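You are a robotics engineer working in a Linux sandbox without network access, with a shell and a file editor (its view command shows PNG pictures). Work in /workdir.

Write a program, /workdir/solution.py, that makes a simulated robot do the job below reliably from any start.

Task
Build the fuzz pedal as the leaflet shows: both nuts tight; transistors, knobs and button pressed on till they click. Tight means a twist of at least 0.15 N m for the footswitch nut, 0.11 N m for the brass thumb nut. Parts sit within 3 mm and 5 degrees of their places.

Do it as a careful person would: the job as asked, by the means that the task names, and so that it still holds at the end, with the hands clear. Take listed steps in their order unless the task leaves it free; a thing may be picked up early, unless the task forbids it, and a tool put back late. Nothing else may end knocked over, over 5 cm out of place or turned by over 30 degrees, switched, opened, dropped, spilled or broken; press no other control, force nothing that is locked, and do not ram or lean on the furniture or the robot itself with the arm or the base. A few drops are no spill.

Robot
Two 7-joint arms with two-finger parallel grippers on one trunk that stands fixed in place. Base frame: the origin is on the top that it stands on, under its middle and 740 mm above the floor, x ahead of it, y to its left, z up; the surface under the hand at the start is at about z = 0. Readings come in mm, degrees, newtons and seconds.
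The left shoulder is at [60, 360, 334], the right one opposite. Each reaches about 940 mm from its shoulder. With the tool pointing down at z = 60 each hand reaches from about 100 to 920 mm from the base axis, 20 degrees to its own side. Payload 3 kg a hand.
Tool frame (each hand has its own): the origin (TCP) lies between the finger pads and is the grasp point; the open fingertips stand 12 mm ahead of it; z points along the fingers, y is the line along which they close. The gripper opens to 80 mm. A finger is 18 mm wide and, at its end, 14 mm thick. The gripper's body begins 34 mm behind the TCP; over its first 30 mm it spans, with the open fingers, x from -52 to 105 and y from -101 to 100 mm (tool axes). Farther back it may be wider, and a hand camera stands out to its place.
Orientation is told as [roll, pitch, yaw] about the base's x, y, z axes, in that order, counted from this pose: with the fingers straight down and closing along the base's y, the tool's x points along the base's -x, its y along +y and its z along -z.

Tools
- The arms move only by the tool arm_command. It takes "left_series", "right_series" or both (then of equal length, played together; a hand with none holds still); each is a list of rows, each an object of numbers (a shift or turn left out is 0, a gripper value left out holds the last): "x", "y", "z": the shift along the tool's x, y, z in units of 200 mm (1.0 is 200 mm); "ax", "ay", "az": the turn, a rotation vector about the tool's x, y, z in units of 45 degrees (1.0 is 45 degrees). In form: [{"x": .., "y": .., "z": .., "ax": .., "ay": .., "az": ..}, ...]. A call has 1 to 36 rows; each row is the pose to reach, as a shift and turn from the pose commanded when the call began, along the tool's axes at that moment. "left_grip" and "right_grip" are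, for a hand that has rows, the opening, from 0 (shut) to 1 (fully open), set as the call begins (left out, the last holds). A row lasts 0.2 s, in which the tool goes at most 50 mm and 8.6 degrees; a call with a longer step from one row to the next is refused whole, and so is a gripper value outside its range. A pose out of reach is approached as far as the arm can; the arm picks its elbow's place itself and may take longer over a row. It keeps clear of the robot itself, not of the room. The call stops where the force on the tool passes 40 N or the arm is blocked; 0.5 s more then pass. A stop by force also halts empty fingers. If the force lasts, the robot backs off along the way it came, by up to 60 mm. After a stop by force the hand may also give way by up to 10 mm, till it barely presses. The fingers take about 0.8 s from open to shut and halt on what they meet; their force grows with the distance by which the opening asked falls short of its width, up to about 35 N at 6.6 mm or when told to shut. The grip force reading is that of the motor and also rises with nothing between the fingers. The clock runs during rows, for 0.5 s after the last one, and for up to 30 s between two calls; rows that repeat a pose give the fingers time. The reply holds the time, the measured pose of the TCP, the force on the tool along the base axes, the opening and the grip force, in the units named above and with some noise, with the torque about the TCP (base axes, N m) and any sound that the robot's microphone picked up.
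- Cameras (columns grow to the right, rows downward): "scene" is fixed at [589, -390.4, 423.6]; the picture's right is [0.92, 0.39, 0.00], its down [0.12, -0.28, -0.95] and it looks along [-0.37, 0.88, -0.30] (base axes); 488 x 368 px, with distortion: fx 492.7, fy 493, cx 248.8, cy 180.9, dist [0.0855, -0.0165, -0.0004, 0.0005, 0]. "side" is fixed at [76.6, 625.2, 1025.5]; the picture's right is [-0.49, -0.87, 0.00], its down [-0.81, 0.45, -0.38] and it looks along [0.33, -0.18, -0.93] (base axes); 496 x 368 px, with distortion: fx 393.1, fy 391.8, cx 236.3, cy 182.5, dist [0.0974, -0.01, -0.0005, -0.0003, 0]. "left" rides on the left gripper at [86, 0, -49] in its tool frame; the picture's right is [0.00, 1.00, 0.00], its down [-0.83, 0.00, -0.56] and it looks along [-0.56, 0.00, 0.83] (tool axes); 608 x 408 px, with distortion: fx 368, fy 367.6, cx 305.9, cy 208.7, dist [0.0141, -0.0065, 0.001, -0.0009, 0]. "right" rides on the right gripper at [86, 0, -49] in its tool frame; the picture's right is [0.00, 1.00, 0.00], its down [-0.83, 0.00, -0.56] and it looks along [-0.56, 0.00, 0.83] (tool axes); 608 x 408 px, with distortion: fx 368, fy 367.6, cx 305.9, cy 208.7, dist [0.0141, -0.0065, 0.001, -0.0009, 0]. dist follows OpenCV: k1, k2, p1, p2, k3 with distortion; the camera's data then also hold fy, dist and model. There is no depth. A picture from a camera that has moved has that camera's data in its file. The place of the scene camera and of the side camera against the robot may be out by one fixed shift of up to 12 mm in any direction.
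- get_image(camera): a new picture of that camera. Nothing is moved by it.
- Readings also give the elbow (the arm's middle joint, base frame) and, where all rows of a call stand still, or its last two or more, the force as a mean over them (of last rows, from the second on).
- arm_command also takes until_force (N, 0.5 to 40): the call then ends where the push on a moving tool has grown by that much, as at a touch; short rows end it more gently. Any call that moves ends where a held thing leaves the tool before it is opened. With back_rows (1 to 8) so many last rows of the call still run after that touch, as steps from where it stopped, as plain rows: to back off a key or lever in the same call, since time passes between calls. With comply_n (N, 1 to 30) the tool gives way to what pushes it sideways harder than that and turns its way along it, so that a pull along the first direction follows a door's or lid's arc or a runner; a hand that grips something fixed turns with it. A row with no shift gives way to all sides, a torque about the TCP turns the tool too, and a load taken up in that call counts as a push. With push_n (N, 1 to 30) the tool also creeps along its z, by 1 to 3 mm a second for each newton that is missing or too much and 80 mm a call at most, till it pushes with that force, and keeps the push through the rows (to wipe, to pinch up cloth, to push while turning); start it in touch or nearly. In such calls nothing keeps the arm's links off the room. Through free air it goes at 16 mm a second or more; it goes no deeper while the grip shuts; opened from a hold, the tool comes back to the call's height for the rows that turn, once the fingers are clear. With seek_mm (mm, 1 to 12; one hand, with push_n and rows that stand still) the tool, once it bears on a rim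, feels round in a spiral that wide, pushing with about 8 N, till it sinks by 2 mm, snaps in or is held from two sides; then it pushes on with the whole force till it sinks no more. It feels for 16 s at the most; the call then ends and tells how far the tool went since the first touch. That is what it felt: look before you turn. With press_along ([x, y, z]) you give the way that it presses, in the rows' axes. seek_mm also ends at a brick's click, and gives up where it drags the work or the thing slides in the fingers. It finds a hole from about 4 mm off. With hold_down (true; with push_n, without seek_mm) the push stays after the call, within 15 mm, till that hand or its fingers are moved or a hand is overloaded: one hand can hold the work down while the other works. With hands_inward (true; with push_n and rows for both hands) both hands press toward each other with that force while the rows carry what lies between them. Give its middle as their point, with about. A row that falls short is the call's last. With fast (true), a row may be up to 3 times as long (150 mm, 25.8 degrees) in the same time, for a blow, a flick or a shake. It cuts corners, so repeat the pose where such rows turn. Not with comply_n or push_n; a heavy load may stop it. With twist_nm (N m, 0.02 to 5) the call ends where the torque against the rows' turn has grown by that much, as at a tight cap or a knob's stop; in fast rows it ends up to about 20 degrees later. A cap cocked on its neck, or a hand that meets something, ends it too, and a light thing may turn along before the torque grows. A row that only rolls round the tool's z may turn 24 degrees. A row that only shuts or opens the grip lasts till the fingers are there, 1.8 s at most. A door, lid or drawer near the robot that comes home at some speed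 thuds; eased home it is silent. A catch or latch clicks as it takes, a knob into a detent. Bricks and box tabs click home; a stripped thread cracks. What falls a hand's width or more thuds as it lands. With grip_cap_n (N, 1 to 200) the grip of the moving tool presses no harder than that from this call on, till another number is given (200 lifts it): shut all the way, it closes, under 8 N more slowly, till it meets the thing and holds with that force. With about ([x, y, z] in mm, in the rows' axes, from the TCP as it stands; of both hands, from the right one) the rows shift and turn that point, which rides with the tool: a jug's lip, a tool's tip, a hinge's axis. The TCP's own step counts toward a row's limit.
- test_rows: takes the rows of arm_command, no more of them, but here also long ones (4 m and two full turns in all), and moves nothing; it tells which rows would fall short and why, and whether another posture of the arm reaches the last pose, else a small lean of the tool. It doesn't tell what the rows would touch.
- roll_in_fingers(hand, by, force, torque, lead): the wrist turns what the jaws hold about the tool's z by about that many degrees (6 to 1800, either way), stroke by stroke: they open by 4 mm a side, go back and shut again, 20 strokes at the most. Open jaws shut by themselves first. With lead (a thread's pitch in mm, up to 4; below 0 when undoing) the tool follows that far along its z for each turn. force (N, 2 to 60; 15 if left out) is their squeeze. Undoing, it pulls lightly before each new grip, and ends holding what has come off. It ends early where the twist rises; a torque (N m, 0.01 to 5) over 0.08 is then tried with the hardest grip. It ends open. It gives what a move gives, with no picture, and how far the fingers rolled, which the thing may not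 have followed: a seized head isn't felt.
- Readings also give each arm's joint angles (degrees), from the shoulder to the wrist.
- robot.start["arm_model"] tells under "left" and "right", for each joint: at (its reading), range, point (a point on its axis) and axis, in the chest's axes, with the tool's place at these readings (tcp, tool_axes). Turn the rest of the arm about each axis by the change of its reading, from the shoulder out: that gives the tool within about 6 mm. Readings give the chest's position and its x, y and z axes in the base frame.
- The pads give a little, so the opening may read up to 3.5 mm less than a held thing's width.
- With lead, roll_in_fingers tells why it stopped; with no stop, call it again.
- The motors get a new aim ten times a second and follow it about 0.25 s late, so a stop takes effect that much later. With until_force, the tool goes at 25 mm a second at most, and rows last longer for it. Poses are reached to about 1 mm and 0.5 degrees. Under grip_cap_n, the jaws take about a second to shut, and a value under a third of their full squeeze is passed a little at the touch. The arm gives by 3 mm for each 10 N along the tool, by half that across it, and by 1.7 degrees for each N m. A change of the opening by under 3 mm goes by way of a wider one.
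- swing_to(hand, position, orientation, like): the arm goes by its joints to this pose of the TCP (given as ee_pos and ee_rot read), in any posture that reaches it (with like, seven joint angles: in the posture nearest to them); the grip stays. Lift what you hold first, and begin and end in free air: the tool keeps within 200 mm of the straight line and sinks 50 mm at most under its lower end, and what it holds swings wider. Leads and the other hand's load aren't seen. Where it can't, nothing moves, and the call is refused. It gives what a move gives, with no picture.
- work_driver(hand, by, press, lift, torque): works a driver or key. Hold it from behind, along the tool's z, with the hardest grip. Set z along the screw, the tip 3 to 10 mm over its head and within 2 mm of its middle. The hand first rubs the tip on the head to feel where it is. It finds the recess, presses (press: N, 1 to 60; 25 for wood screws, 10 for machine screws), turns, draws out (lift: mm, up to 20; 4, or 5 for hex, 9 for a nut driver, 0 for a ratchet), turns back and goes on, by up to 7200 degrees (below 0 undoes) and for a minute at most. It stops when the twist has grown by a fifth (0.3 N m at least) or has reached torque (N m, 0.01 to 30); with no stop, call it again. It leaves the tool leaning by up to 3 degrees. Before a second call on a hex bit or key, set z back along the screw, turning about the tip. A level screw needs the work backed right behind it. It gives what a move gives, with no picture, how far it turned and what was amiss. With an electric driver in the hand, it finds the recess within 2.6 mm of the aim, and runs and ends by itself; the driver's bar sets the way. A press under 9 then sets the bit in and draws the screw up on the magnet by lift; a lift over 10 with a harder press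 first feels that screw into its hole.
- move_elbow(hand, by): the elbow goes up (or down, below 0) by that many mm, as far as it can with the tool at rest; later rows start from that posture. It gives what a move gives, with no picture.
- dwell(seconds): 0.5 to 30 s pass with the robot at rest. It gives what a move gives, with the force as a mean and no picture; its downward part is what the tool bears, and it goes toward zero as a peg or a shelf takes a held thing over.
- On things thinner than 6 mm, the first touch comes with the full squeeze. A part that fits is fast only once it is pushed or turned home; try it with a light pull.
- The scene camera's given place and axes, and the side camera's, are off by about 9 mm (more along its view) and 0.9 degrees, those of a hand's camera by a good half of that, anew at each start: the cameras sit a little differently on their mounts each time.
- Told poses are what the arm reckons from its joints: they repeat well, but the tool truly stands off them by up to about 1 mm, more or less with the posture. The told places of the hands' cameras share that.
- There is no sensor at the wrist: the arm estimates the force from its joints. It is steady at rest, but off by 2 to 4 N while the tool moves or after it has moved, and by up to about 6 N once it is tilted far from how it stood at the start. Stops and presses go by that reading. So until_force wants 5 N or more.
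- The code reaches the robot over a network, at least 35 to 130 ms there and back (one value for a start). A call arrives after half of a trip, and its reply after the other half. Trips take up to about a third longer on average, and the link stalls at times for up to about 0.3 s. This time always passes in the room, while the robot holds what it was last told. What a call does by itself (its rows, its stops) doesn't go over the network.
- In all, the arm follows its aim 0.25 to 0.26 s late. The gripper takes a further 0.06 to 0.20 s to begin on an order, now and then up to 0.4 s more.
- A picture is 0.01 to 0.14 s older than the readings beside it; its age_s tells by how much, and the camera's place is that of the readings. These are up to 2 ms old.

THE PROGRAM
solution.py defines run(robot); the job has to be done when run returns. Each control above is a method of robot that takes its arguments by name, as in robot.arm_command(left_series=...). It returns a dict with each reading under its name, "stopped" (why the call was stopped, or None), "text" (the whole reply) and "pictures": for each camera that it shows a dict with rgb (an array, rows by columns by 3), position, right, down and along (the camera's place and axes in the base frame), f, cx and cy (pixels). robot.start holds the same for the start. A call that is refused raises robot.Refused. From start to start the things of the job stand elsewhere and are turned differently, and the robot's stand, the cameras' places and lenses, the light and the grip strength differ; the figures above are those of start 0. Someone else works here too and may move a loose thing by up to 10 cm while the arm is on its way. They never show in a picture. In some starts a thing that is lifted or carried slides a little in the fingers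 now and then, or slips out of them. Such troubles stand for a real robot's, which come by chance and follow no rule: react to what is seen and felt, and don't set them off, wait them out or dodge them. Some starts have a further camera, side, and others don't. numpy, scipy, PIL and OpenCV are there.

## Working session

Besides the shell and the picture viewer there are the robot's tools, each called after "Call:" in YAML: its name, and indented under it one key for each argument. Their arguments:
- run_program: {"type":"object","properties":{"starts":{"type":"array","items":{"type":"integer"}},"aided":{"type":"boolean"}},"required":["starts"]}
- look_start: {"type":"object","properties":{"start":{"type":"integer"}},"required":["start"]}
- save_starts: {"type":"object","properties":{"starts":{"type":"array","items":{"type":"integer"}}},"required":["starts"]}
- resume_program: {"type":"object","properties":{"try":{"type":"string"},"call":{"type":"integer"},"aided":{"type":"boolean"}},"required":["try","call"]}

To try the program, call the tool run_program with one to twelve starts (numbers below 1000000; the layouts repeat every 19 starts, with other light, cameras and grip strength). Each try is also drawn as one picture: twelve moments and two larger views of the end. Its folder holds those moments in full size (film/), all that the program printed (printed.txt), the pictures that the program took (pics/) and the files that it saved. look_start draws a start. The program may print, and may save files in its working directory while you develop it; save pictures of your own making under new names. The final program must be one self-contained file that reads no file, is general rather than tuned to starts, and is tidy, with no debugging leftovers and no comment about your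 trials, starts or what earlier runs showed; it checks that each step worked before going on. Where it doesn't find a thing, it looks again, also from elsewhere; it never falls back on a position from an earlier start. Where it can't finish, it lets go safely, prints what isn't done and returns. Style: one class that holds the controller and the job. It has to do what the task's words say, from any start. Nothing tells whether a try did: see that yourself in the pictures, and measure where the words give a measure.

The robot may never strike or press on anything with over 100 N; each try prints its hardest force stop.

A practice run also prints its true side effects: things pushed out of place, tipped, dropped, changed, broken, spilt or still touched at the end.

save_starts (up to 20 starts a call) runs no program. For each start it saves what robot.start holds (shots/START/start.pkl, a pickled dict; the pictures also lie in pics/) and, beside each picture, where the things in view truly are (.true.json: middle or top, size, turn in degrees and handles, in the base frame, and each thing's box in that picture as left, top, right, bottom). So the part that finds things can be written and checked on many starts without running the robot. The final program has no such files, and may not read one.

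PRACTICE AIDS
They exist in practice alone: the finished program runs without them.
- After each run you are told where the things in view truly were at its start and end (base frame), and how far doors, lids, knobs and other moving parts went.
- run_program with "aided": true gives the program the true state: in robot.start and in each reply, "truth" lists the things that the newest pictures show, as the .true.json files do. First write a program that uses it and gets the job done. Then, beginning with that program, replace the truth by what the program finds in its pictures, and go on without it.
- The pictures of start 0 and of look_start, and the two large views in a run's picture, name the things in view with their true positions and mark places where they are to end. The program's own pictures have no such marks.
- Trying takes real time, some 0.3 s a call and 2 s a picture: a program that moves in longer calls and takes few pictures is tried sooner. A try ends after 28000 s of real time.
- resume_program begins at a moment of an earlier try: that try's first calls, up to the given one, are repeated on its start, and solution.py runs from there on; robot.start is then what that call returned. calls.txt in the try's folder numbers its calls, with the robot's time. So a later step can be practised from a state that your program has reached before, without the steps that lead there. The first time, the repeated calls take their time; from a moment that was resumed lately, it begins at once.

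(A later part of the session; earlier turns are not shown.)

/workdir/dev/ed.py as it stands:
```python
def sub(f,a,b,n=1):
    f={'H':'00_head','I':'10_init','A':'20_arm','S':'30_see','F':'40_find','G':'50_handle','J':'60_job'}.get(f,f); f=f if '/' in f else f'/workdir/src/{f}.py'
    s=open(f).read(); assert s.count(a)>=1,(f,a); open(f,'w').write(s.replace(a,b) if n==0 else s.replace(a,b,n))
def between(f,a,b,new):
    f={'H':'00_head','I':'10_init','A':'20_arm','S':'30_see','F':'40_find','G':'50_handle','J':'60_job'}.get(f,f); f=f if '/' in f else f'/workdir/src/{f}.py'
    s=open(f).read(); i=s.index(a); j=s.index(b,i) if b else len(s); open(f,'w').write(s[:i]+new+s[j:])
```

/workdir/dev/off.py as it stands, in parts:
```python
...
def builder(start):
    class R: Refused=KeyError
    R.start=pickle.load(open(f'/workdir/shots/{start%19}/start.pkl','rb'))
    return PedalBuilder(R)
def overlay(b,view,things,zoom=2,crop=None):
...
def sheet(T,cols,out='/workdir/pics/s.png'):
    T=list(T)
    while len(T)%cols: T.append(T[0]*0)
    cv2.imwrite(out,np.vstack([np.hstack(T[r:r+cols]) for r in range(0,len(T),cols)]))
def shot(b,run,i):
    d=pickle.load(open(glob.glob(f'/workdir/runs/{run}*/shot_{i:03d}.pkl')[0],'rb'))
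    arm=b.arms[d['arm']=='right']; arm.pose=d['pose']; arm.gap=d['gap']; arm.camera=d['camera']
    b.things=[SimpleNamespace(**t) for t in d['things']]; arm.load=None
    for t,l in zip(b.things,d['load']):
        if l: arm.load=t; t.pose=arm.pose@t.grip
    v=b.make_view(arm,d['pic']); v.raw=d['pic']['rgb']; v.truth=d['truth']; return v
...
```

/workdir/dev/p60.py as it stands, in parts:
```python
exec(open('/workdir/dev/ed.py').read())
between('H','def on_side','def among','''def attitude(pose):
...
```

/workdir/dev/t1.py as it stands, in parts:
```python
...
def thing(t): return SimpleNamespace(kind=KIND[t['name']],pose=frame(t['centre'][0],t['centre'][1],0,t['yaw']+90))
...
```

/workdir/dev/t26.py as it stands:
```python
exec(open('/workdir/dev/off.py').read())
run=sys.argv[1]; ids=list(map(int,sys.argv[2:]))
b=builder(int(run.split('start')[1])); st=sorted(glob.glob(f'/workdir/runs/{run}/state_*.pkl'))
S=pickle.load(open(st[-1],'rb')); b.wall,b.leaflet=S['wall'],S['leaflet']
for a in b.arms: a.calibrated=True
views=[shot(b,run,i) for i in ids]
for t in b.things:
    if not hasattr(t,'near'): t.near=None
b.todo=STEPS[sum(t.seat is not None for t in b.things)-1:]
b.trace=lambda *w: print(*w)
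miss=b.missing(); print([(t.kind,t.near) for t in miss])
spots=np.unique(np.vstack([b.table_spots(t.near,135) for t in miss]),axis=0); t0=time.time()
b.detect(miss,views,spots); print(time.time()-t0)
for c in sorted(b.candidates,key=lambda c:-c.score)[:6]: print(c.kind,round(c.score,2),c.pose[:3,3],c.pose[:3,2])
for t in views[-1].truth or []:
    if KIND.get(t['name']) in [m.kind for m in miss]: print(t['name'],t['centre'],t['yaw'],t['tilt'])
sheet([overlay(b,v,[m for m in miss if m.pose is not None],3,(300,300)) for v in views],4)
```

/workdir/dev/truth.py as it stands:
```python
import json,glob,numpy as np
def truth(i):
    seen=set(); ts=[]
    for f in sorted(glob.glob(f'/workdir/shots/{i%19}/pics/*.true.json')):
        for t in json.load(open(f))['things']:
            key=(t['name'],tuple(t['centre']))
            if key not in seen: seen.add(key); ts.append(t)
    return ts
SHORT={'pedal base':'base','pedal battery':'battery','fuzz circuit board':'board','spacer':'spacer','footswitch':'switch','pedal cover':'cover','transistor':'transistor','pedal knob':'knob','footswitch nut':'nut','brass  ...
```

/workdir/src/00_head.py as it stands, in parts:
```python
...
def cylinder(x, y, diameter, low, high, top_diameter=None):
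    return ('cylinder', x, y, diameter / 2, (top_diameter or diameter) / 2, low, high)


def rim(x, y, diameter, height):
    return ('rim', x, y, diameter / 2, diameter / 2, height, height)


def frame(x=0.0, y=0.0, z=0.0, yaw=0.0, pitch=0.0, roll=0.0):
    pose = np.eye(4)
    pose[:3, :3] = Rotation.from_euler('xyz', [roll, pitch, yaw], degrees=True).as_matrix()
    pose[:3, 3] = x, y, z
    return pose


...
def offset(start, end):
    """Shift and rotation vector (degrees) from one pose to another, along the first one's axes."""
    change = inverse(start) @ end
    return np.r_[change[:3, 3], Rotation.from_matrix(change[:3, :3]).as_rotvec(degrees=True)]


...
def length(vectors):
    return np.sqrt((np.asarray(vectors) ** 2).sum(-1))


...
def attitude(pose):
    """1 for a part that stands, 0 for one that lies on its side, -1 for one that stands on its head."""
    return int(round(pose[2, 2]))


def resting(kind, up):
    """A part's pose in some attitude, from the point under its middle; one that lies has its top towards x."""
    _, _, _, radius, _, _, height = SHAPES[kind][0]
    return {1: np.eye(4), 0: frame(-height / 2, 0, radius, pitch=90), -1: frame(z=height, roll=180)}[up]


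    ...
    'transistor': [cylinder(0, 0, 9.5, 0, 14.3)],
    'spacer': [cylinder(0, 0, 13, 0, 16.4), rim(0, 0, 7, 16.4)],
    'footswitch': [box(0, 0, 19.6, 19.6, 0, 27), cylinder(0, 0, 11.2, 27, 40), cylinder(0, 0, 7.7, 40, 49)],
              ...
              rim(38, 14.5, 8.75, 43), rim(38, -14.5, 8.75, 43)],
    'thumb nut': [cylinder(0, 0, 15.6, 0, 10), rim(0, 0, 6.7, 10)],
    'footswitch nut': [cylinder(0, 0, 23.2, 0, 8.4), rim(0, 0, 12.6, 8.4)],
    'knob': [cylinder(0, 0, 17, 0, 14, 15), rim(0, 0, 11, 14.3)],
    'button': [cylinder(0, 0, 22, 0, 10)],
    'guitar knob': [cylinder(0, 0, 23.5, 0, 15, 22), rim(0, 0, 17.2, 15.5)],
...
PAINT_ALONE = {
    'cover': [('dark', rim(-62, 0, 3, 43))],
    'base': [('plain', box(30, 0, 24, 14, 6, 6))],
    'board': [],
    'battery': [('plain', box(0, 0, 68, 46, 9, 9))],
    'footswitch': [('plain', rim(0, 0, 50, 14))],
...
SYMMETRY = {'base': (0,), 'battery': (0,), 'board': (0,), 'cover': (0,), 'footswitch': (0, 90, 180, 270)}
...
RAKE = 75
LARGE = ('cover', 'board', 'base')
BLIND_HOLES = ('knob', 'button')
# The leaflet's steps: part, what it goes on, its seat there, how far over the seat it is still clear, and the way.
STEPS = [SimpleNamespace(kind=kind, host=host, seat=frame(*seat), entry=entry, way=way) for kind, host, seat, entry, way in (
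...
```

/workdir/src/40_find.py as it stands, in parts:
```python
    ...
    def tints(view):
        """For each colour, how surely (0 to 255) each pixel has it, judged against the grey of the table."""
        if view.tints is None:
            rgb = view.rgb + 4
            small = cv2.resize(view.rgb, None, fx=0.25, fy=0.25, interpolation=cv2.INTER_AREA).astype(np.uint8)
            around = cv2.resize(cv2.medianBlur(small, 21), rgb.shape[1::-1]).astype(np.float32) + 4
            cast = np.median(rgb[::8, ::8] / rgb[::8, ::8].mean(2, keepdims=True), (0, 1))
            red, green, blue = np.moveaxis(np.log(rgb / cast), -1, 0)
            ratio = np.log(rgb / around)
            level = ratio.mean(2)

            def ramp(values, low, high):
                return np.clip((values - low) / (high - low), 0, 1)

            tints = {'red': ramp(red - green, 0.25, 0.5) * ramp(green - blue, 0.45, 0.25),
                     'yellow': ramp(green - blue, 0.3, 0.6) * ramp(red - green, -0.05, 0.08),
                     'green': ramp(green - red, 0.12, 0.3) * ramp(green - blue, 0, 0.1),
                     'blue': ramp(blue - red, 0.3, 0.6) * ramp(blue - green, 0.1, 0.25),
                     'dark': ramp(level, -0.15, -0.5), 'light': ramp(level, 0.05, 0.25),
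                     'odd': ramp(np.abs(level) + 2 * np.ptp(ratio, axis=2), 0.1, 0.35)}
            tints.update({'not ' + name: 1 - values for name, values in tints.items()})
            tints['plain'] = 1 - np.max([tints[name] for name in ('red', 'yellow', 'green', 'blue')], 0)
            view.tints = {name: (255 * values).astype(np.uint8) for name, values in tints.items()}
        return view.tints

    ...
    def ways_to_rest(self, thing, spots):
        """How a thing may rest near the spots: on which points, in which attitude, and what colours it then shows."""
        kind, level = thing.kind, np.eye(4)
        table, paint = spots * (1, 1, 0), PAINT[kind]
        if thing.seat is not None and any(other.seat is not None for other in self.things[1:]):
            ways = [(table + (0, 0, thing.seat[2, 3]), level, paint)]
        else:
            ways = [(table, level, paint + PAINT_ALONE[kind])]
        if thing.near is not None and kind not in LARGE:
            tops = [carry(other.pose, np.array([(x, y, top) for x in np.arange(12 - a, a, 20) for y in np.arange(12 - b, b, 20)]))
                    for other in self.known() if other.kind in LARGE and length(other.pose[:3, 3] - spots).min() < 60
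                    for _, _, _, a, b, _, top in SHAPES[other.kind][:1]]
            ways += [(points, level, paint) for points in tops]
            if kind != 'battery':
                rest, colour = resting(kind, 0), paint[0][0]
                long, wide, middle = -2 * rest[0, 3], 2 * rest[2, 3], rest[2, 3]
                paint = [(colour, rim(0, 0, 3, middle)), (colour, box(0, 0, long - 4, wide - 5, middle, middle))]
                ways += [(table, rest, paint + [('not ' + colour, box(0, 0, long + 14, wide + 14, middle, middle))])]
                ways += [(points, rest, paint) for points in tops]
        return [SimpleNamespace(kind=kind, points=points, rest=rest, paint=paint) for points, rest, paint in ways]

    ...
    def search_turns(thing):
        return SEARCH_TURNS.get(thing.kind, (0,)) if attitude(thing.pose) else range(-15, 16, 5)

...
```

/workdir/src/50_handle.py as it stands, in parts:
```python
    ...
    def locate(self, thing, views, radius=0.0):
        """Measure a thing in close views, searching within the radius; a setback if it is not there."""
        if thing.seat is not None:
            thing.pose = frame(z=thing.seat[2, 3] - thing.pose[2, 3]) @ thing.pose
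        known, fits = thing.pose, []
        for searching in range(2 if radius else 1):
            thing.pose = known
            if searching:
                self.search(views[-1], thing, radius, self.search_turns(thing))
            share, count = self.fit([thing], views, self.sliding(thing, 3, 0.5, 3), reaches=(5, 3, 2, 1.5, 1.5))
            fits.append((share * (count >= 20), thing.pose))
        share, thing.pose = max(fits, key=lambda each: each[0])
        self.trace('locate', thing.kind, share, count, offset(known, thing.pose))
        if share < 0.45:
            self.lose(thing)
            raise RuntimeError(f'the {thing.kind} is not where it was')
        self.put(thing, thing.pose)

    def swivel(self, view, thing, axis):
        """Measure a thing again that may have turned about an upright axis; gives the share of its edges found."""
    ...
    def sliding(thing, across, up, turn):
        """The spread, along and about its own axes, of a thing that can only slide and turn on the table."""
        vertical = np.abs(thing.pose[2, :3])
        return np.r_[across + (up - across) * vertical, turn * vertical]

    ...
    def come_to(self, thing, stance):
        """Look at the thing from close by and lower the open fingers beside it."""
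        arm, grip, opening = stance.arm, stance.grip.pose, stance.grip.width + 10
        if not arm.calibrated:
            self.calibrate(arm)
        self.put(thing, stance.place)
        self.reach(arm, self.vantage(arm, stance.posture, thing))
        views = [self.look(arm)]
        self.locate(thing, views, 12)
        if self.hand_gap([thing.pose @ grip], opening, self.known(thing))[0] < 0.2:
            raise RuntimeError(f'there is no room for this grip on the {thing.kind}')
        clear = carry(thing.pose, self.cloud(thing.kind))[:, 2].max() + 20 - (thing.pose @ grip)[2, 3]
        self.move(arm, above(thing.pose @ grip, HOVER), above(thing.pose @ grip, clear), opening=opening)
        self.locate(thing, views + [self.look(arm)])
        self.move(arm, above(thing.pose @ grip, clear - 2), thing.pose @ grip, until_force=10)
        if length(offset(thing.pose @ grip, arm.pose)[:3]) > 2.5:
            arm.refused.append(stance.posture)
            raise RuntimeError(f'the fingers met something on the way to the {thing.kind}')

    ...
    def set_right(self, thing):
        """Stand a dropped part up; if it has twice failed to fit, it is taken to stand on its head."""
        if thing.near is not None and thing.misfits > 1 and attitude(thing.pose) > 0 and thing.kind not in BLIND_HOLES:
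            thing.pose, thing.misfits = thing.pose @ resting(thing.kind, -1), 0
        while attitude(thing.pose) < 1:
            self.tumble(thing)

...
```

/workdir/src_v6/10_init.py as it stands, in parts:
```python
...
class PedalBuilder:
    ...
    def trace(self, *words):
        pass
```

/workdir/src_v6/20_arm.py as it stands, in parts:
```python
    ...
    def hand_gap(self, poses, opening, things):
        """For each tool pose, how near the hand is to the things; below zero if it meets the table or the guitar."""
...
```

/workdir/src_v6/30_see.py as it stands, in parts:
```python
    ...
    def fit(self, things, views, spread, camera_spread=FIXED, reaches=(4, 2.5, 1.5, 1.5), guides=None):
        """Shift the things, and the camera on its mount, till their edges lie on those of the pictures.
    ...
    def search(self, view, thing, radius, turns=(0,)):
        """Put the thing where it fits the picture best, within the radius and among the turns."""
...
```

View /workdir/pics/s.png

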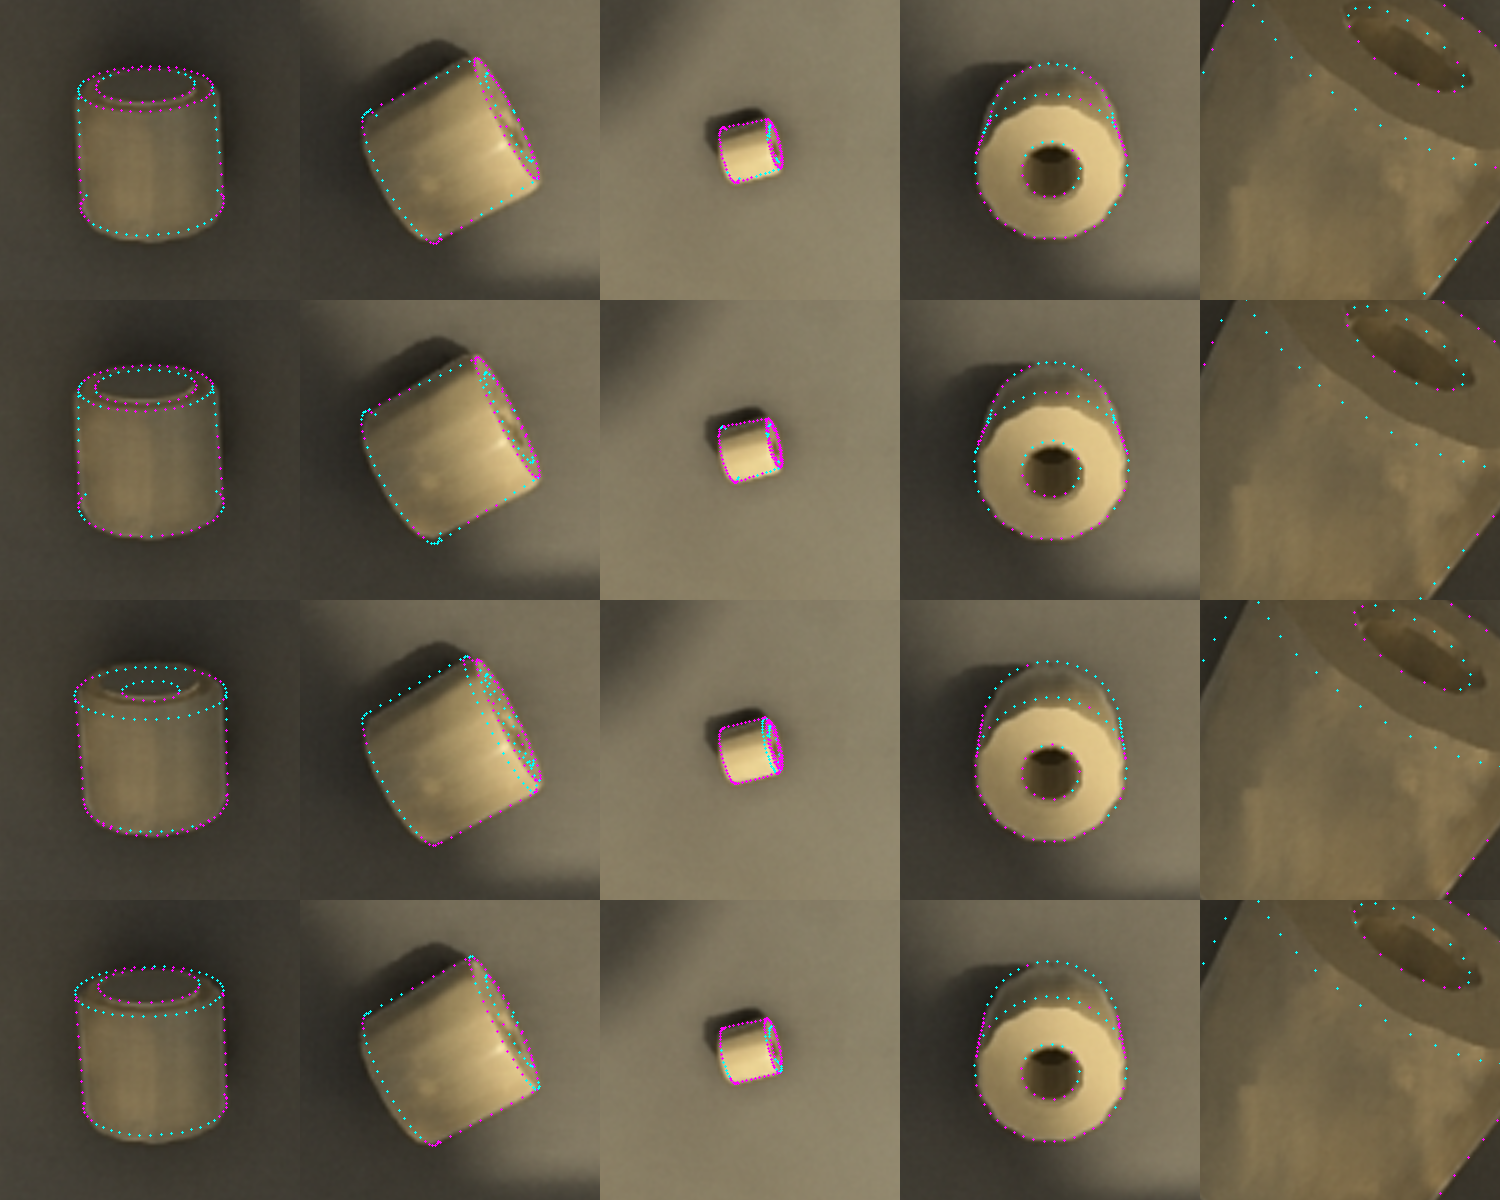

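```bash
cd /workdir && cat dev/t14.py; ls -d runs/*/survey.pkl | sed 's/.*start//;s/\/.*//' | tr '\n' ' '; cat > dev/p61.py <<'EOF'
exec(open('/workdir/dev/ed.py').read())
sub('H',"LARGE = ('cover', 'board', 'base')\nBLIND_HOLES = ('knob', 'button')\n","LARGE = ('cover', 'board', 'base')\n")
sub('G'," and thing.kind not in BLIND_HOLES","")
sub('H',"rim(0, 0, 7, 16.4)],","rim(0, 0, 7, 16.4), rim(0, 0, 7, -0.1)],")
sub('H',"rim(0, 0, 6.7, 10)],","rim(0, 0, 6.7, 10), rim(0, 0, 6.7, -0.1)],")
sub('H',"rim(0, 0, 12.6, 8.4)],","rim(0, 0, 12.6, 8.4), rim(0, 0, 12.6, -0.1)],")
sub('H',"[cylinder(0, 0, 17, 0, 14, 15), rim(0, 0, 11, 14.3)],","[cylinder(0, 0, 17, 0, 14.2, 15), rim(0, 0, 11.3, 14.3), rim(0, 0, 6.8, -0.1)],")
sub('H',"[cylinder(0, 0, 22, 0, 10)],","[cylinder(0, 0, 22, 0, 10), rim(0, 0, 8.5, -0.1)],")
sub('H',"    return {1: np.eye(4), 0: frame(-height / 2, 0, radius, pitch=90), -1: frame(z=height, roll=180)}[up]",
"    dome = 2 * (kind == 'button')\n    return {1: np.eye(4), 0: frame(-height / 2, 0, radius, pitch=90), -1: frame(z=height + dome, roll=180)}[up]")
between('G',"        known, fits = thing.pose, []\n        for searching","        share, thing.pose = max(fits, key=lambda each: each[0])\n        self.trace('locate'",
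'''        known, fits = thing.pose, []
        starts = [(known, 0.0, 0.0)] + [(known, radius, 0.0)] * (radius > 0)
        if radius and thing.near is not None and thing.kind not in SYMMETRY and attitude(known):
            starts.append((known @ resting(thing.kind, -1), radius, 0.1))
        for thing.pose, reach, handicap in starts:
            if reach:
                self.search(views[-1], thing, reach, self.search_turns(thing))
            share, count = self.fit([thing], views, self.sliding(thing, 3, 0.5, 3), reaches=(5, 3, 2, 1.5, 1.5))
            fits.append((share * (count >= 20) - handicap, thing.pose))
''')
sub('G',"self.trace('locate', thing.kind, share, count, offset(known, thing.pose))","self.trace('locate', thing.kind, share, count, offset(known, thing.pose), np.array([fit[0] for fit in fits]))")
sub('G',"        self.locate(thing, views, 12)\n        if self.hand_gap(","        self.locate(thing, views, 12)\n        if attitude(thing.pose) != attitude(stance.place):\n            raise RuntimeError(f'the {thing.kind} stands the other way up')\n        if self.hand_gap(")
sub('F',"            tints.update({'not '","            tints['light'] *= 1 - tints['yellow']\n            tints.update({'not '")
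EOF
python dev/p61.py
cat > dev/t33.py <<'EOF'
exec(open('/workdir/dev/off.py').read())
# end check on close views: upright parts (must not flip) and inverted ones (must flip)
def test(run,i,kind,centre=None):
    b=builder(int(glob.glob(f'/workdir/runs/{run}*')[0].split('start')[1])); v=shot(b,run,i); out=[]
    b.trace=lambda *w: out.append(w)
    if centre is None: th=min([t for t in b.things if t.kind==kind and t.seat is None],key=lambda t:length(t.pose[:2,3]-v.tool[:2,3]))
    else: th=SimpleNamespace(kind=kind,pose=frame(*centre),seat=None); b.things=[th]
    th.near=np.zeros(3)
    try: b.locate(th,[v],12)
    except RuntimeError: pass
    print(run,i,kind,out[0][-1],'FLIP' if th.pose is not None and attitude(th.pose)<0 else '', 'LOST' if th.pose is None else '')
for run in ('056_start134','056_start135','056_start136','056_start137','056_start140','056_start141'):
    tr=open(f'/workdir/runs/{run}/trace.txt').read().split('\n')
    for kind in ('knob','button','thumb nut','footswitch nut','spacer','transistor'):
        l=[x for x in tr if f'locate {kind}' in x]
        for x in l[:1]: test(run,int(x.split(' p')[1].split(']')[0]),kind)
print('inverted')
for i in (10,11,12,13): test('062',i,'knob',(351,71))
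for i in (0,2,4,6,10,11,12): test('062',i,'button',(291,10))
EOF
python dev/t33.py
```

```text
exec(open('/workdir/dev/off.py').read())
ALL=[k for k,*_ in SEATS]+['base']+['guitar knob']*3+['guitar switch tip']
for s in map(int,sys.argv[1:]):
    b,views=survey_data(s); views=views[2:]; spots=b.table_spots(); t0=time.time()
    b.things=[SimpleNamespace(kind=k,pose=None,seat=None,near=None) for k in ALL]
    b.detect(b.things,views,spots); out=[]
    for k in b.things:
        if k.pose is not None: k.score=max(c.score for c in b.candidates if c.kind==k.kind and length(c.pose[:3,3]-k.pose[:3,3])<.01)
    for t in b.true:
        near=[k for k in b.things if k.pose is not None and length(k.pose[:2,3]-t.pose[:2,3])<10]
        riv=max([(k.score,k.kind) for k in b.candidates if k.kind!=t.kind and length(k.pose[:2,3]-t.pose[:2,3])<10],default=(0,''))
        if not near or near[0].kind!=t.kind: out.append(f'!!MISS {t.kind} {t.pose[:2,3]} {[(k.kind,k.score) for k in near]}'); continue
        k=near[0]; o=offset(t.pose,k.pose); m=360/len(SYMMETRY.get(k.kind,[0]*9999)); a=(o[5]+m/2)%m-m/2
        out.append(f"{t.kind[:2]+t.kind[-1]} {k.score*100:.0f}"+(f'!({riv[1]} {riv[0]*100:.0f})' if riv[0]>k.score-.15 else '')+(f'!{o[:2]} {a:.0f}' if length(o[:2])>3 or abs(a)>4 else ''))
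    F=sorted([k for k in b.candidates if all(length(k.pose[:2,3]-t.pose[:2,3])>=10 for t in b.true) and not b.overlaps(k)],key=lambda k:-k.score)
    print('start',s,f'{time.time()-t0:.0f}s',*out,'\n    false',[(k.kind,k.pose[:2,3].round().tolist(),round(float(k.score),2)) for k in F[:2]],flush=True)
19 20 21 37 38 41 42 43 44 45 46 47 48 49 50 56 056_start134 30 knob [0.82 0.8  0.51]  
056_start134 204 button [0.9  0.88 0.55]  
056_start134 85 thumb nut [0.86 0.88 0.77]  
056_start134 139 footswitch nut [0.64 0.64 0.57]  
056_start134 55 spacer [0.96 0.96 0.86]  
056_start134 45 transistor [0.86 0.86 0.76]  
056_start135 187 knob [0.8  0.8  0.37]  
056_start135 207 button [0.84 0.84 0.61]  
056_start135 99 thumb nut [0.9  0.89 0.8 ]  
056_start135 130 footswitch nut [0.6  0.33 0.48]  
056_start135 72 spacer [0.92 0.91 0.8 ]  
056_start135 40 transistor [0.89 0.86 0.78]  
056_start136 192 knob [0.79 0.79 0.34]  
056_start136 29 button [0.88 0.88 0.41]  
056_start136 84 thumb nut [0.83 0.5  0.42]  
056_start136 138 footswitch nut [0.84 0.84 0.75]  
056_start136 57 spacer [0.85 0.84 0.74]  
056_start136 47 transistor [0.87 0.9  0.85]  
056_start137 159 knob [0.87 0.85 0.44]  
056_start137 169 button [0.78 0.78 0.51]  
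056_start137 80 thumb nut [0.94 0.94 0.84]  
056_start137 122 footswitch nut [0.82 0.82 0.72]  
056_start137 53 spacer [0.97 0.97 0.87]  
056_start137 43 transistor [0.95 0.95 0.85]  
056_start140 202 knob [0.29 0.82 0.38]  
056_start140 215 button [0.22 0.9  0.66]  
056_start140 91 thumb nut [0.84 0.81 0.75]  
056_start140 145 footswitch nut [0.7  0.64 0.56]  
056_start140 67 spacer [0.95 0.94 0.85]  
056_start140 50 transistor [0.92 0.92 0.82]  
056_start141 189 knob [0.7 0.7 0.4]  
056_start141 202 button [0.89 0.9  0.64]  
056_start141 78 thumb nut [0.62 0.62 0.51]  
056_start141 132 footswitch nut [0.79 0.78 0.69]  
056_start141 54 spacer [0.97 0.97 0.87]  
056_start141 44 transistor [0.82 0.82 0.72]  
inverted
062 10 knob [0.39 0.39 0.52] FLIP 
062 11 knob [0.55 0.55 0.73] FLIP 
062 12 knob [0.57 0.57 0.58] FLIP 
062 13 knob [0.53 0.53 0.72] FLIP 
062 0 button [0.83 0.83 0.71]  
062 2 button [0.96 0.96 0.88]  
062 4 button [0.73 0.73 0.62]  
062 6 button [0.75 0.75 0.8 ] FLIP 
062 10 button [0.55 0.7  0.6 ]  
062 11 button [0.92 0.93 0.82]  
062 12 button [0.79 0.82 0.64]  
```

```bash
cd /workdir && cat > dev/t34.py <<'EOF'
exec(open('/workdir/dev/off.py').read())
T=[]
for z in (10,11,12):
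  for i in (0,2,4,6,10,11,12):
    b=builder(136); v=shot(b,'062',i); th=SimpleNamespace(kind='button',pose=frame(291,10,z,roll=180),seat=None); b.things=[th]
    b.search(v,th,8); s,c=b.fit([th],[v],b.sliding(th,3,.2,3),reaches=(5,3,2,1.5,1.5)); im=overlay(b,v,[th],3 if i in (0,4,10) else 6,(260,260)); cv2.putText(im,f'{s:.2f} {c}',(3,14),0,.5,(0,255,255)); T.append(im)
print([t for t in v.truth if 'button' in t['name']])
sheet(T,7)
EOF
python dev/t34.py
```

```text
[{'name': 'footswitch button', 'centre': [291.0, 11.0, 6.0], 'size': [22.0, 22.0, 12.0], 'yaw': 26.0, 'tilt': 180, 'foot_top_z': [0.0, 12.0]}]
```

View /workdir/pics/s.png

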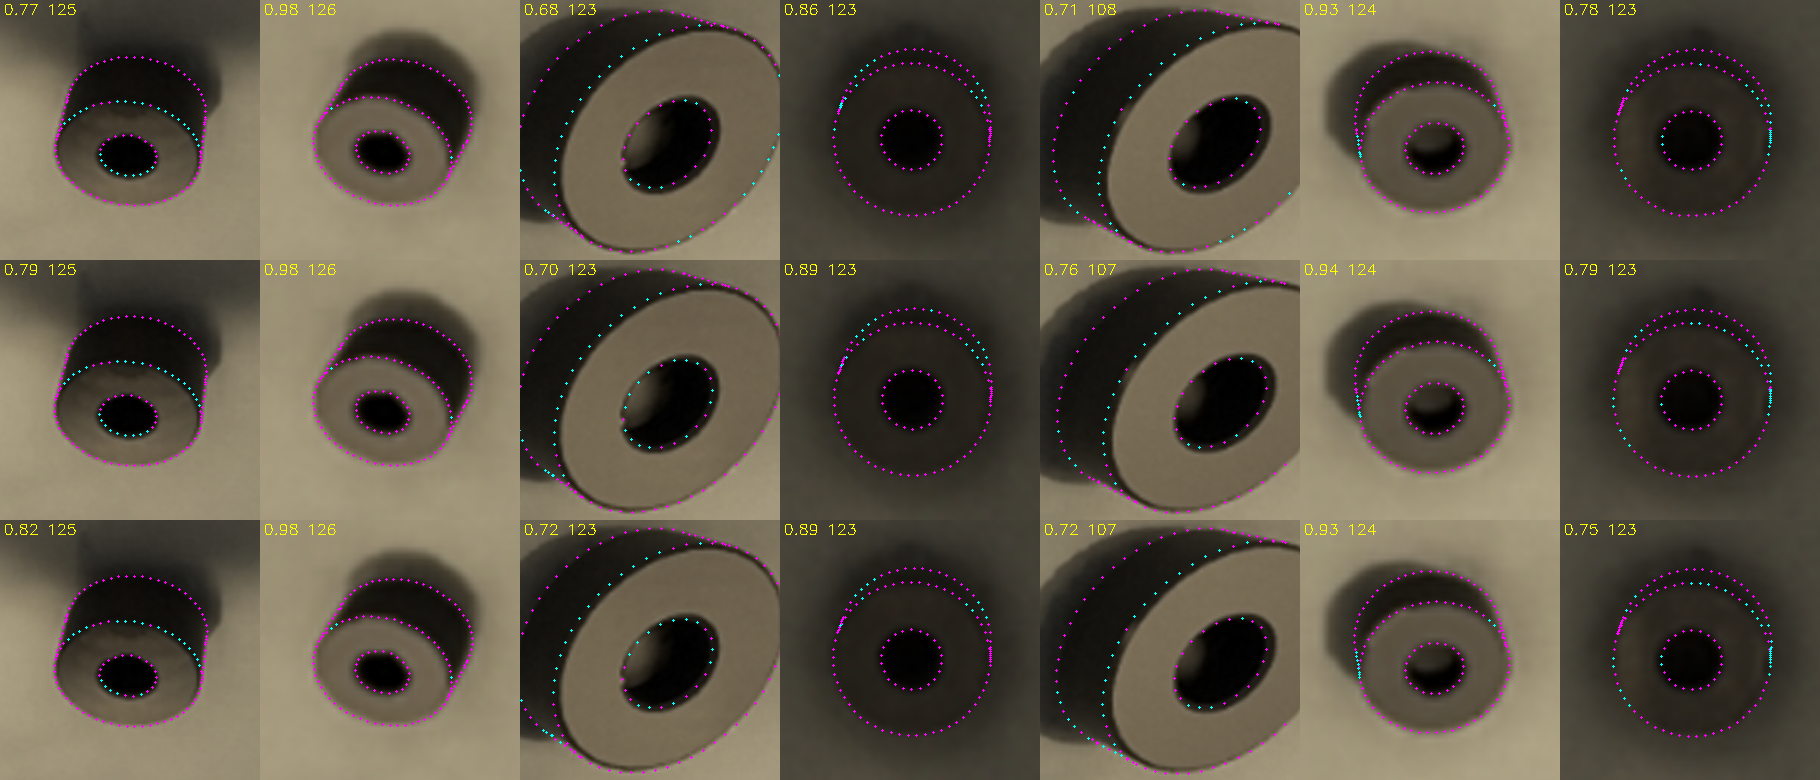

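```bash
cd /workdir && cat > dev/p62.py <<'EOF'
exec(open('/workdir/dev/ed.py').read())
sub('H',"LARGE = ('cover', 'board', 'base')\n","LARGE = ('cover', 'board', 'base')\nBLIND_HOLES = ('knob', 'button')\n")
between('G','        """Measure a thing in close views','        if share < 0.45:','''        """Measure a thing in close views, searching within the radius; a setback if it is not there.

        A part with a blind hole that was once lost may turn out to stand the other way up.
        """
        if thing.seat is not None:
            thing.pose = frame(z=thing.seat[2, 3] - thing.pose[2, 3]) @ thing.pose
        known, fits = thing.pose, []
        starts = [(known, 0.0)] + [(known, radius)] * (radius > 0)
        if radius and thing.near is not None and thing.kind in BLIND_HOLES and attitude(known):
            starts.append((known @ resting(thing.kind, -1), radius))
        for thing.pose, reach in starts:
            if reach:
                self.search(views[-1], thing, reach, self.search_turns(thing))
            share, count = self.fit([thing], views, self.sliding(thing, 3, 0.5, 3), reaches=(5, 3, 2, 1.5, 1.5))
            fits.append(((share - 0.3) * count, share * (count >= 20), thing.pose))
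        _, share, thing.pose = max(fits, key=lambda each: each[0])
        self.trace('locate', thing.kind, share, count, offset(known, thing.pose), np.array([fit[0] for fit in fits]).round())
''')
sub('F',"            if kind != 'battery':\n                rest, colour","            if kind in BLIND_HOLES:\n                ways.append((table, resting(kind, -1), paint + PAINT_ALONE[kind][:1]))\n            if kind != 'battery':\n                rest, colour")
EOF
python dev/p62.py; python dev/t33.py | grep -v "nut\|spacer\|transistor"; for a in "062_start136 1 2 3" "062_start136 5 6 7" "062_start136 11 12 13" "061_start136 3 4 5" ; do echo == $a; python dev/t26.py $a; done
```

```text
056_start134 30 knob [65. 62. 32.]  
056_start134 204 button [61. 59. 43.]  
056_start135 187 knob [62. 62. 18.]  
056_start135 207 button [54. 54. 49.]  
056_start136 192 knob [59. 59. 15.]  
056_start136 29 button [59. 59. 26.]  
056_start137 159 knob [69. 67. 25.]  
056_start137 169 button [48. 48. 39.]  
056_start140 202 knob [-1. 63. 19.]  
056_start140 215 button [-8. 60. 56.]  
056_start141 189 knob [48. 49. 21.]  
056_start141 202 button [61. 61. 54.]  
inverted
062 10 knob [11. 11. 33.] FLIP 
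062 11 knob [31. 30. 57.] FLIP 
062 12 knob [33. 34. 40.] FLIP 
062 13 knob [28. 28. 54.] FLIP 
062 0 button [54. 54. 64.] FLIP 
062 2 button [69. 69. 85.] FLIP 
062 4 button [44. 44. 52.] FLIP 
062 6 button [46. 46. 74.] FLIP 
062 10 button [21. 34. 43.] FLIP 
062 11 button [63. 64. 77.] FLIP 
062 12 button [49. 52. 54.] FLIP 
== 062_start136 1 2 3
== 062_start136 5 6 7
== 062_start136 11 12 13
== 061_start136 3 4 5
[('knob', array([244.7 , 126.06,   8.02]))]
found knob 0.5892150495828938 [281.29  51.3    8.5 ] -119.88402119320325 0
2.6360929012298584
knob 0.59 [281.29  51.3    8.5 ] [ 0.5   0.87 -0.  ]
knob 0.56 [288.98  63.02   8.5 ] [-0.49 -0.87  0.  ]
knob 0.46 [290.07  55.27   8.5 ] [-0.94  0.34  0.  ]
knob 0.42 [277.68  59.49   8.5 ] [ 0.94 -0.34  0.  ]
knob 0.37 [284.37  58.11  14.2 ] [-0.  0. -1.]
knob 0.37 [236.67 121.08   8.5 ] [1.   0.09 0.  ]Traceback (most recent call last):
  File "/workdir/dev/t26.py", line 4, in <module>
    S=pickle.load(open(st[-1],'rb')); b.wall,b.leaflet=S['wall'],S['leaflet']
                       ~~^^^^
IndexError: list index out of range
Traceback (most recent call last):
  File "/workdir/dev/t26.py", line 4, in <module>
    S=pickle.load(open(st[-1],'rb')); b.wall,b.leaflet=S['wall'],S['leaflet']
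                       ~~^^^^
IndexError: list index out of range
Traceback (most recent call last):
  File "/workdir/dev/t26.py", line 4, in <module>
    S=pickle.load(open(st[-1],'rb')); b.wall,b.leaflet=S['wall'],S['leaflet']
                       ~~^^^^
IndexError: list index out of range
```

```bash
cd /workdir && (python dev/t14.py 19 20 21 37 38 41 42 43 > /tmp/a.txt & python dev/t14.py 44 45 46 47 48 49 50 56 > /tmp/b.txt; wait; cat /tmp/a.txt /tmp/b.txt)
```

```text
start 19 16s !!MISS base [224. 680.] [] bay 87![3.16 3.45] 0 bod 71![6.27 0.9 ] 1 !!MISS spacer [439. 616.] [] !!MISS spacer [382. 512.] [] foh 62 !!MISS cover [398. 704.] [] trr 87![0.78 3.31] -0 !!MISS knob [211. 530.] [] trr 83![4.17 2.66] 0 !!MISS knob [261. 510.] [] !!MISS footswitch nut [408. 572.] [] !!MISS thumb nut [358. 555.] [] !!MISS button [171. 532.] [] gub 44!(knob 33)![ 2.52 -3.31] 0 gub 72![-3.38 -3.47] -0 gub 65![ 2.91 -2.49] 0 gup 66 
    false [('guitar switch tip', [263.0, -207.0], 0.43), ('spacer', [263.0, -204.0], 0.35)]
start 20 13s bae 66 bay 62 bod 52 spr 68 spr 80 foh 44 cor 81 trr 85 knb 76 trr 87 knb 72 fot 61 tht 86 bun 72 gub 53 gub 52 gub 53 gup 64 
    false [('button', [583.0, 443.0], 0.39), ('footswitch nut', [254.0, 2.0], 0.26)]
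start 21 14s bae 45 bay 75 bod 60 spr 83 spr 83 foh 48 cor 78 trr 74 knb 65 trr 88 knb 58 fot 70 tht 86 bun 76 gub 55 gub 62 gub 53 gup 52 
    false [('guitar switch tip', [61.0, -12.0], 0.25), ('footswitch nut', [193.0, 58.0], 0.24)]
start 37 8s !!MISS base [461. 733.] [] bay 72![ 6.3  -1.45] -0 bod 49![ 7.26 -2.76] 1 spr 83![-5.63 -5.95] 0 spr 79![-0.05  7.08] 0 foh 50![-8.32 -4.71] 1 cor 74![-5.54  4.76] 0 knb 75![-6.64 -5.59] -0 trr 87![2.02 5.41] 0 knb 67![-7.65  4.9 ] 0 fot 78![6.51 4.32] 0 tht 80![-1.48  5.56] -0 bun 76![-2.13  6.62] -0 !!MISS guitar knob [236. 165.] [] !!MISS guitar knob [301. 165.] [] !!MISS guitar knob [366. 165.] [] trr 86![-6.23 -4.35] 0 !!MISS guitar switch tip [436. 165.] [] 
    false [('transistor', [188.0, 277.0], 0.72), ('thumb nut', [358.0, 431.0], 0.51)]
start 38 15s bae 75 bay 77 bod 60 spr 83 spr 85 foh 51 cor 84 trr 87 knb 80 trr 79 knb 84 fot 79 tht 67 bun 64 gup 62 gub 65 gub 56 gub 58 
    false [('button', [479.0, 368.0], 0.4), ('footswitch nut', [480.0, 368.0], 0.27)]
start 41 16s bae 64 bay 69 bod 65 spr 80 spr 79 foh 61 cor 77 trr 87 knb 77 trr 88 knb 80 fot 72 tht 80 bun 73 gub 73 gub 72 gup 63 gub 68 
    false [('thumb nut', [409.0, 423.0], 0.31), ('button', [446.0, 364.0], 0.25)]
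start 42 15s bae 71 bay 83 bod 68 spr 80 spr 83 foh 58 cor 79 trr 89 knb 73 trr 92 knb 81 fot 74 tht 75 bun 71 gub 67 gub 70 gub 67 gup 64 
    false [('button', [486.0, 460.0], 0.3), ('button', [561.0, 456.0], 0.24)]
start 43 21s bae 65 bay 89 bod 62 spr 82 spr 85 foh 59 cor 71 trr 92 knb 73 trr 87 knb 78 fot 72 tht 88 bun 71 gub 65 gub 66 gub 69 gup 62 
    false [('button', [136.0, -6.0], 0.24), ('transistor', [247.0, 177.0], 0.23)]
start 44 16s bae 67 bay 80 bod 59 spr 76 spr 75 foh 57 cor 75 trr 83 knb 75 trr 78 knb 63 fot 65 tht 82 bun 66 gub 72 gub 69 gub 60 gup 51 
    false [('button', [412.0, 321.0], 0.37), ('button', [583.0, 441.0], 0.31)]
start 45 18s bae 71 bay 85 bod 63 spr 79 spr 87 foh 61 cor 80 trr 79 knb 69 trr 90 knb 78 fot 72 tht 84 bun 76 gub 71 gub 71 gub 66 gup 50 
    false [('button', [442.0, 315.0], 0.33), ('button', [284.0, 326.0], 0.27)]
start 46 22s bae 69 bay 86 bod 65 spr 86 spr 88 foh 59 cor 75 trr 87 knb 69 trr 90 knb 85 fot 73 tht 68 bun 75 gub 70 gub 73 gub 68 
    false [('button', [256.0, 326.0], 0.27), ('button', [414.0, 314.0], 0.21)]
start 47 17s bae 64 bay 86 bod 67 spr 82 spr 77 foh 54 cor 66 trr 85 knb 68 trr 88 knb 71 fot 69 tht 75 bun 81 gub 61 gub 65 gub 67 
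    false [('button', [306.0, 344.0], 0.25), ('button', [542.0, 482.0], 0.18)]
start 48 16s bae 59 bay 83 bod 55 spr 73 spr 77 foh 51 cor 80 trr 88 knb 58 trr 69 knb 63 fot 70 tht 79 bun 71 gub 58 gub 65 gup 57 
    false [('transistor', [421.0, 151.0], 0.19), ('footswitch nut', [65.0, 11.0], 0.18)]
start 49 20s bae 66 bay 85 bod 62 spr 81 spr 82 foh 59 cor 78 trr 77 knb 71 trr 78 knb 72 fot 72 tht 81 bun 72 gub 68 gub 67 gub 66 
    false [('button', [67.0, 2.0], 0.19), ('knob', [53.0, 60.0], 0.16)]
start 50 14s bae 51 bay 78 bod 54 spr 84 spr 81 foh 59 cor 85 trr 85 knb 75 trr 90 knb 83 fot 71 tht 86 bun 69 gub 70 gub 72 gup 61 
    false [('button', [583.0, 441.0], 0.37), ('guitar switch tip', [532.0, 378.0], 0.29)]
start 56 11s bae 67 bay 76 bod 52![ 3.68 -3.73] 1 spr 81 spr 49![-9.08  0.37] 0 foh 54 cor 82 !!MISS knob [410. 367.] [] knb 72 fot 64 !!MISS thumb nut [360. 420.] [] bun 71 trr 86 gup 50 gub 59 trr 60![-6.5   1.93] 0 gub 49 gub 41 
    false [('transistor', [267.0, 473.0], 0.26), ('button', [224.0, 677.0], 0.21)]
```

```bash
cd /workdir && sed -i "s#st=sorted(glob.glob(f'/workdir/runs/{run}/state_\*.pkl'))#st=sorted(glob.glob(f'/workdir/runs/*_{run.split(\"_\")[1]}/state_*.pkl'))#" dev/t26.py && cut -c1-200 runs/062_start136/trace.txt | head -50; for a in "062_start136 1 2 3" "062_start136 5 6 7" "062_start136 11 12 13" ; do echo == $a; python dev/t26.py $a; done; python dev/t26.py 061_start136 3 4 5
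```

```text
[0s #0 p-1] ==== STEP knob
[0s #0 p-1] pick knob right 1.79 [  0.   0.  15.   0. 180.   0.]
[1439s #3 p0] locate knob 0.23 120 [  2.05 -11.1   -0.     0.    -0.    -0.01]
[1439s #3 p0] SETBACK the knob is not where it was
[1445s #9 p3] survey 3 ['r', 'r', 'r'] [ 0  1  9 84]
[1445s #9 p3] found knob 0.45 [338.36  61.45   0.  ] -0.03 True
[1445s #9 p3] pick knob right 2.22 [  0.   0.  15.   0. 180.   0.]
[1449s #10 p3] swing ended elsewhere right [  63.   21.   -3. -133.    2.  153.  -17.] [  60.   21.    0. -133.    0.  153.  -15.]
[1449s #11 p4] locate knob 0.30 119 [-0.18 -3.14 -0.03 -0.   -0.    0.02]
[1449s #11 p4] SETBACK the knob is not where it was
[1453s #15 p6] survey 2 ['r', 'r'] [ 0  6 87]
[1453s #15 p6] found knob 0.57 [342.93  69.57   8.  ] -120.11 False
[1453s #15 p6] pick knob left 5.10 [ -8.05   0.    11.73   0.   135.     0.  ]
[1460s #17 p6] swing ended elsewhere left [ -41.   -2.    5. -114.   14.  102.  -31.] [ -36.   -2.    0. -114.   14.  102.  -31.]
[1462s #19 p7] locate knob 0.62 121 [-0.02  0.77 -0.3   0.21 -0.    0.  ]
[1464s #21 p8] locate knob 0.49 208 [-0.08 -0.13  0.77 -0.11 -0.   -0.  ]
[1467s #23 p8] gripped [ 0.74 -0.28 -0.47  0.24 -0.1   0.16] 16.00 [-2.3 -2.3 -0.3]
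[1467s #24 p8]     true in hand [ 1.  -0.  -0.3] tilt 91 yaw -178
[1467s #24 p9] in hand 0.33 50 [-0.29  0.08  0.02 -0.21 -0.    0.  ]
[1474s #27 p9] swing ended elsewhere left [ -53.   24.    9. -118.   -3.  108.  138.] [ -49.   24.    5. -118.   -2.  108.  136.]
[1475s #28 p9] swing ended elsewhere left [ -53.   28.    8. -118.   -4.  111.  138.] [ -49.   28.    4. -118.   -2.  111.  136.]
[1482s #32 p9] pick knob right 3.44 [  0.   0.  15.   0. 180.   0.]
[1491s #36 p10] locate knob 0.37 119 [-1.18 -0.32  0.   -0.   -0.    0.  ]
[1491s #36 p10] SETBACK the knob is not where it was
[1498s #42 p13] survey 3 ['r', 'r', 'r'] [ 0  0 33 61]
[1545s #71 p25] swing ended elsewhere right [ 20.  13.  30. -88. -28.  97.  -3.] [ 23.  13.  26. -88. -27.  97.  -4.]
[1554s #78 p28] survey 15 ['r', 'r', 'r', 'r', 'r', 'l', 'l', 'l', 'l', 'l', 'l', 'l', 'r', 'r', 'r'] [  4  18  56 161 157 119  68  27]
[1554s #78 p28] found knob 0.55 [365.42 228.94  56.54] -90.82 False
[1554s #78 p28] pick knob left 10.07 [ -8.05   0.    11.73   0.   135.     0.  ]
[1568s #81 p29] locate knob 0.49 121 [-0.   -0.36 10.72 -0.03  0.   -0.  ]
[1570s #83 p30] locate knob 0.35 208 [-0.02 -0.01  0.02  0.04  0.   -0.  ]
[1570s #83 p30] SETBACK the knob is not where it was
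[1581s #93 p34] survey 4 ['l', 'l', 'l', 'l'] [ 0  0  2 11 80]
[1581s #93 p34] found knob 0.63 [365.2  228.78  56.54] 91.20 False
[1581s #93 p34] pick knob left 10.28 [ -8.05   0.    11.73   0.   135.     0.  ]
[1586s #94 p34] swing ended elsewhere left [  56.  -12.  -47. -165.  -68.  120.  -71.] [  50.  -11.  -41. -165.  -67.  122.  -71.]
[1586s #95 p35] locate knob 0.41 121 [-0.01 -0.66 10.74 -5.   -0.    0.  ]
[1586s #95 p35] SETBACK the knob is not where it was
[1594s #101 p38] survey 3 ['l', 'l', 'l'] [ 0  5 18 70]
[1594s #101 p38] found knob 0.54 [358.99 236.78  56.54] 4.90 False
[1594s #101 p38] pick knob right 9.21 [ -9.     0.     7.   -69.28  69.28 -69.28]
[1603s #103 p38] swing ended elsewhere right [ 27.   8.   5. -93.  -3. 108.  30.] [ 21.   7.  10. -93.  -4. 108.  31.]
[1605s #105 p39] locate knob 0.25 120 [-0.01 -7.85  5.39 -0.05 -0.   -0.  ]
[1605s #105 p39] SETBACK the knob is not where it was
[1613s #111 p42] survey 3 ['r', 'r', 'r'] [ 0  0 20 69]
[1613s #111 p42] found knob 0.44 [359.5  233.42  56.54] 0.10 False
[1613s #111 p42] pick knob right 12.18 [-11.35   0.     7.   -58.63  83.74 -83.74]
[1620s #113 p43] locate knob 0.35 121 [ 0.01  0.12  1.14  0.05 -0.   -0.  ]
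[1620s #113 p43] SETBACK the knob is not where it was
== 062_start136 1 2 3
[('knob', array([339.36,  61.27,  -0.  ]))]
found knob 0.4655311686178315 [339.3   61.95  14.2 ] -0.07420870720718238 -1
2.100994110107422
knob 0.47 [339.3   61.95  14.2 ] [-0.  0. -1.]
knob 0.45 [338.42  61.54   0.  ] [ 0. -0.  1.]
knob 0.4 [344.34  67.03   8.5 ] [-0.7  -0.72 -0.  ]
knob 0.39 [344.44  58.03   8.5 ] [-0.77  0.64  0.  ]
knob 0.38 [332.4   63.71   8.5 ] [ 0.85 -0.52 -0.  ]
knob 0.32 [332.52  59.14   8.5 ] [0.7  0.71 0.  ]
pedal knob [248.0, 457.0, 8.0] 6.0 0
pedal knob [339.0, 63.0, 9.0] -30.0 90
== 062_start136 5 6 7
[]
== 062_start136 11 12 13
[('knob', array([350.86,  71.64,   0.  ]))]
found knob 0.6959823087420633 [351.19  70.86  14.2 ] -0.13835812342242676 -1
3.663644313812256
knob 0.7 [351.19  70.86  14.2 ] [ 0.  0. -1.]
knob 0.35 [350.75  71.88   0.  ] [-0. -0.  1.]
knob 0.26 [352.28  64.43   8.5 ] [-0.27  0.96 -0.  ]
knob 0.26 [345.91  75.93   8.5 ] [ 0.76 -0.65  0.  ]
knob 0.23 [345.14  68.44   8.5 ] [0.9  0.43 0.  ]
knob 0.23 [349.68  77.97   8.5 ] [ 0.27 -0.96  0.  ]
pedal knob [248.0, 457.0, 8.0] 6.0 0
pedal knob [351.0, 71.0, 8.0] 179.0 180
[('knob', array([244.7 , 126.06,   8.02]))]
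found knob 0.5892150495828938 [281.29  51.3    8.5 ] -119.88402119320325 0
2.4119131565093994
knob 0.59 [281.29  51.3    8.5 ] [ 0.5   0.87 -0.  ]
knob 0.56 [288.98  63.02   8.5 ] [-0.49 -0.87  0.  ]
knob 0.46 [290.07  55.27   8.5 ] [-0.94  0.34  0.  ]
knob 0.42 [277.68  59.49   8.5 ] [ 0.94 -0.34  0.  ]
knob 0.37 [284.37  58.11  14.2 ] [-0.  0. -1.]
knob 0.37 [236.67 121.08   8.5 ] [1.   0.09 0.  ]Traceback (most recent call last):
  File "/workdir/dev/t26.py", line 12, in <module>
    spots=np.unique(np.vstack([b.table_spots(t.near,135) for t in miss]),axis=0); t0=time.time()
                    ~~~~~~~~~^^^^^^^^^^^^^^^^^^^^^^^^^^^^^^^^^^^^^^^^^^^
    return _nx.concatenate(arrs, 0, dtype=dtype, casting=casting)
           ~~~~~~~~~~~~~~~^^^^^^^^^^^^^^^^^^^^^^^^^^^^^^^^^^^^^^^
ValueError: need at least one array to concatenate
```

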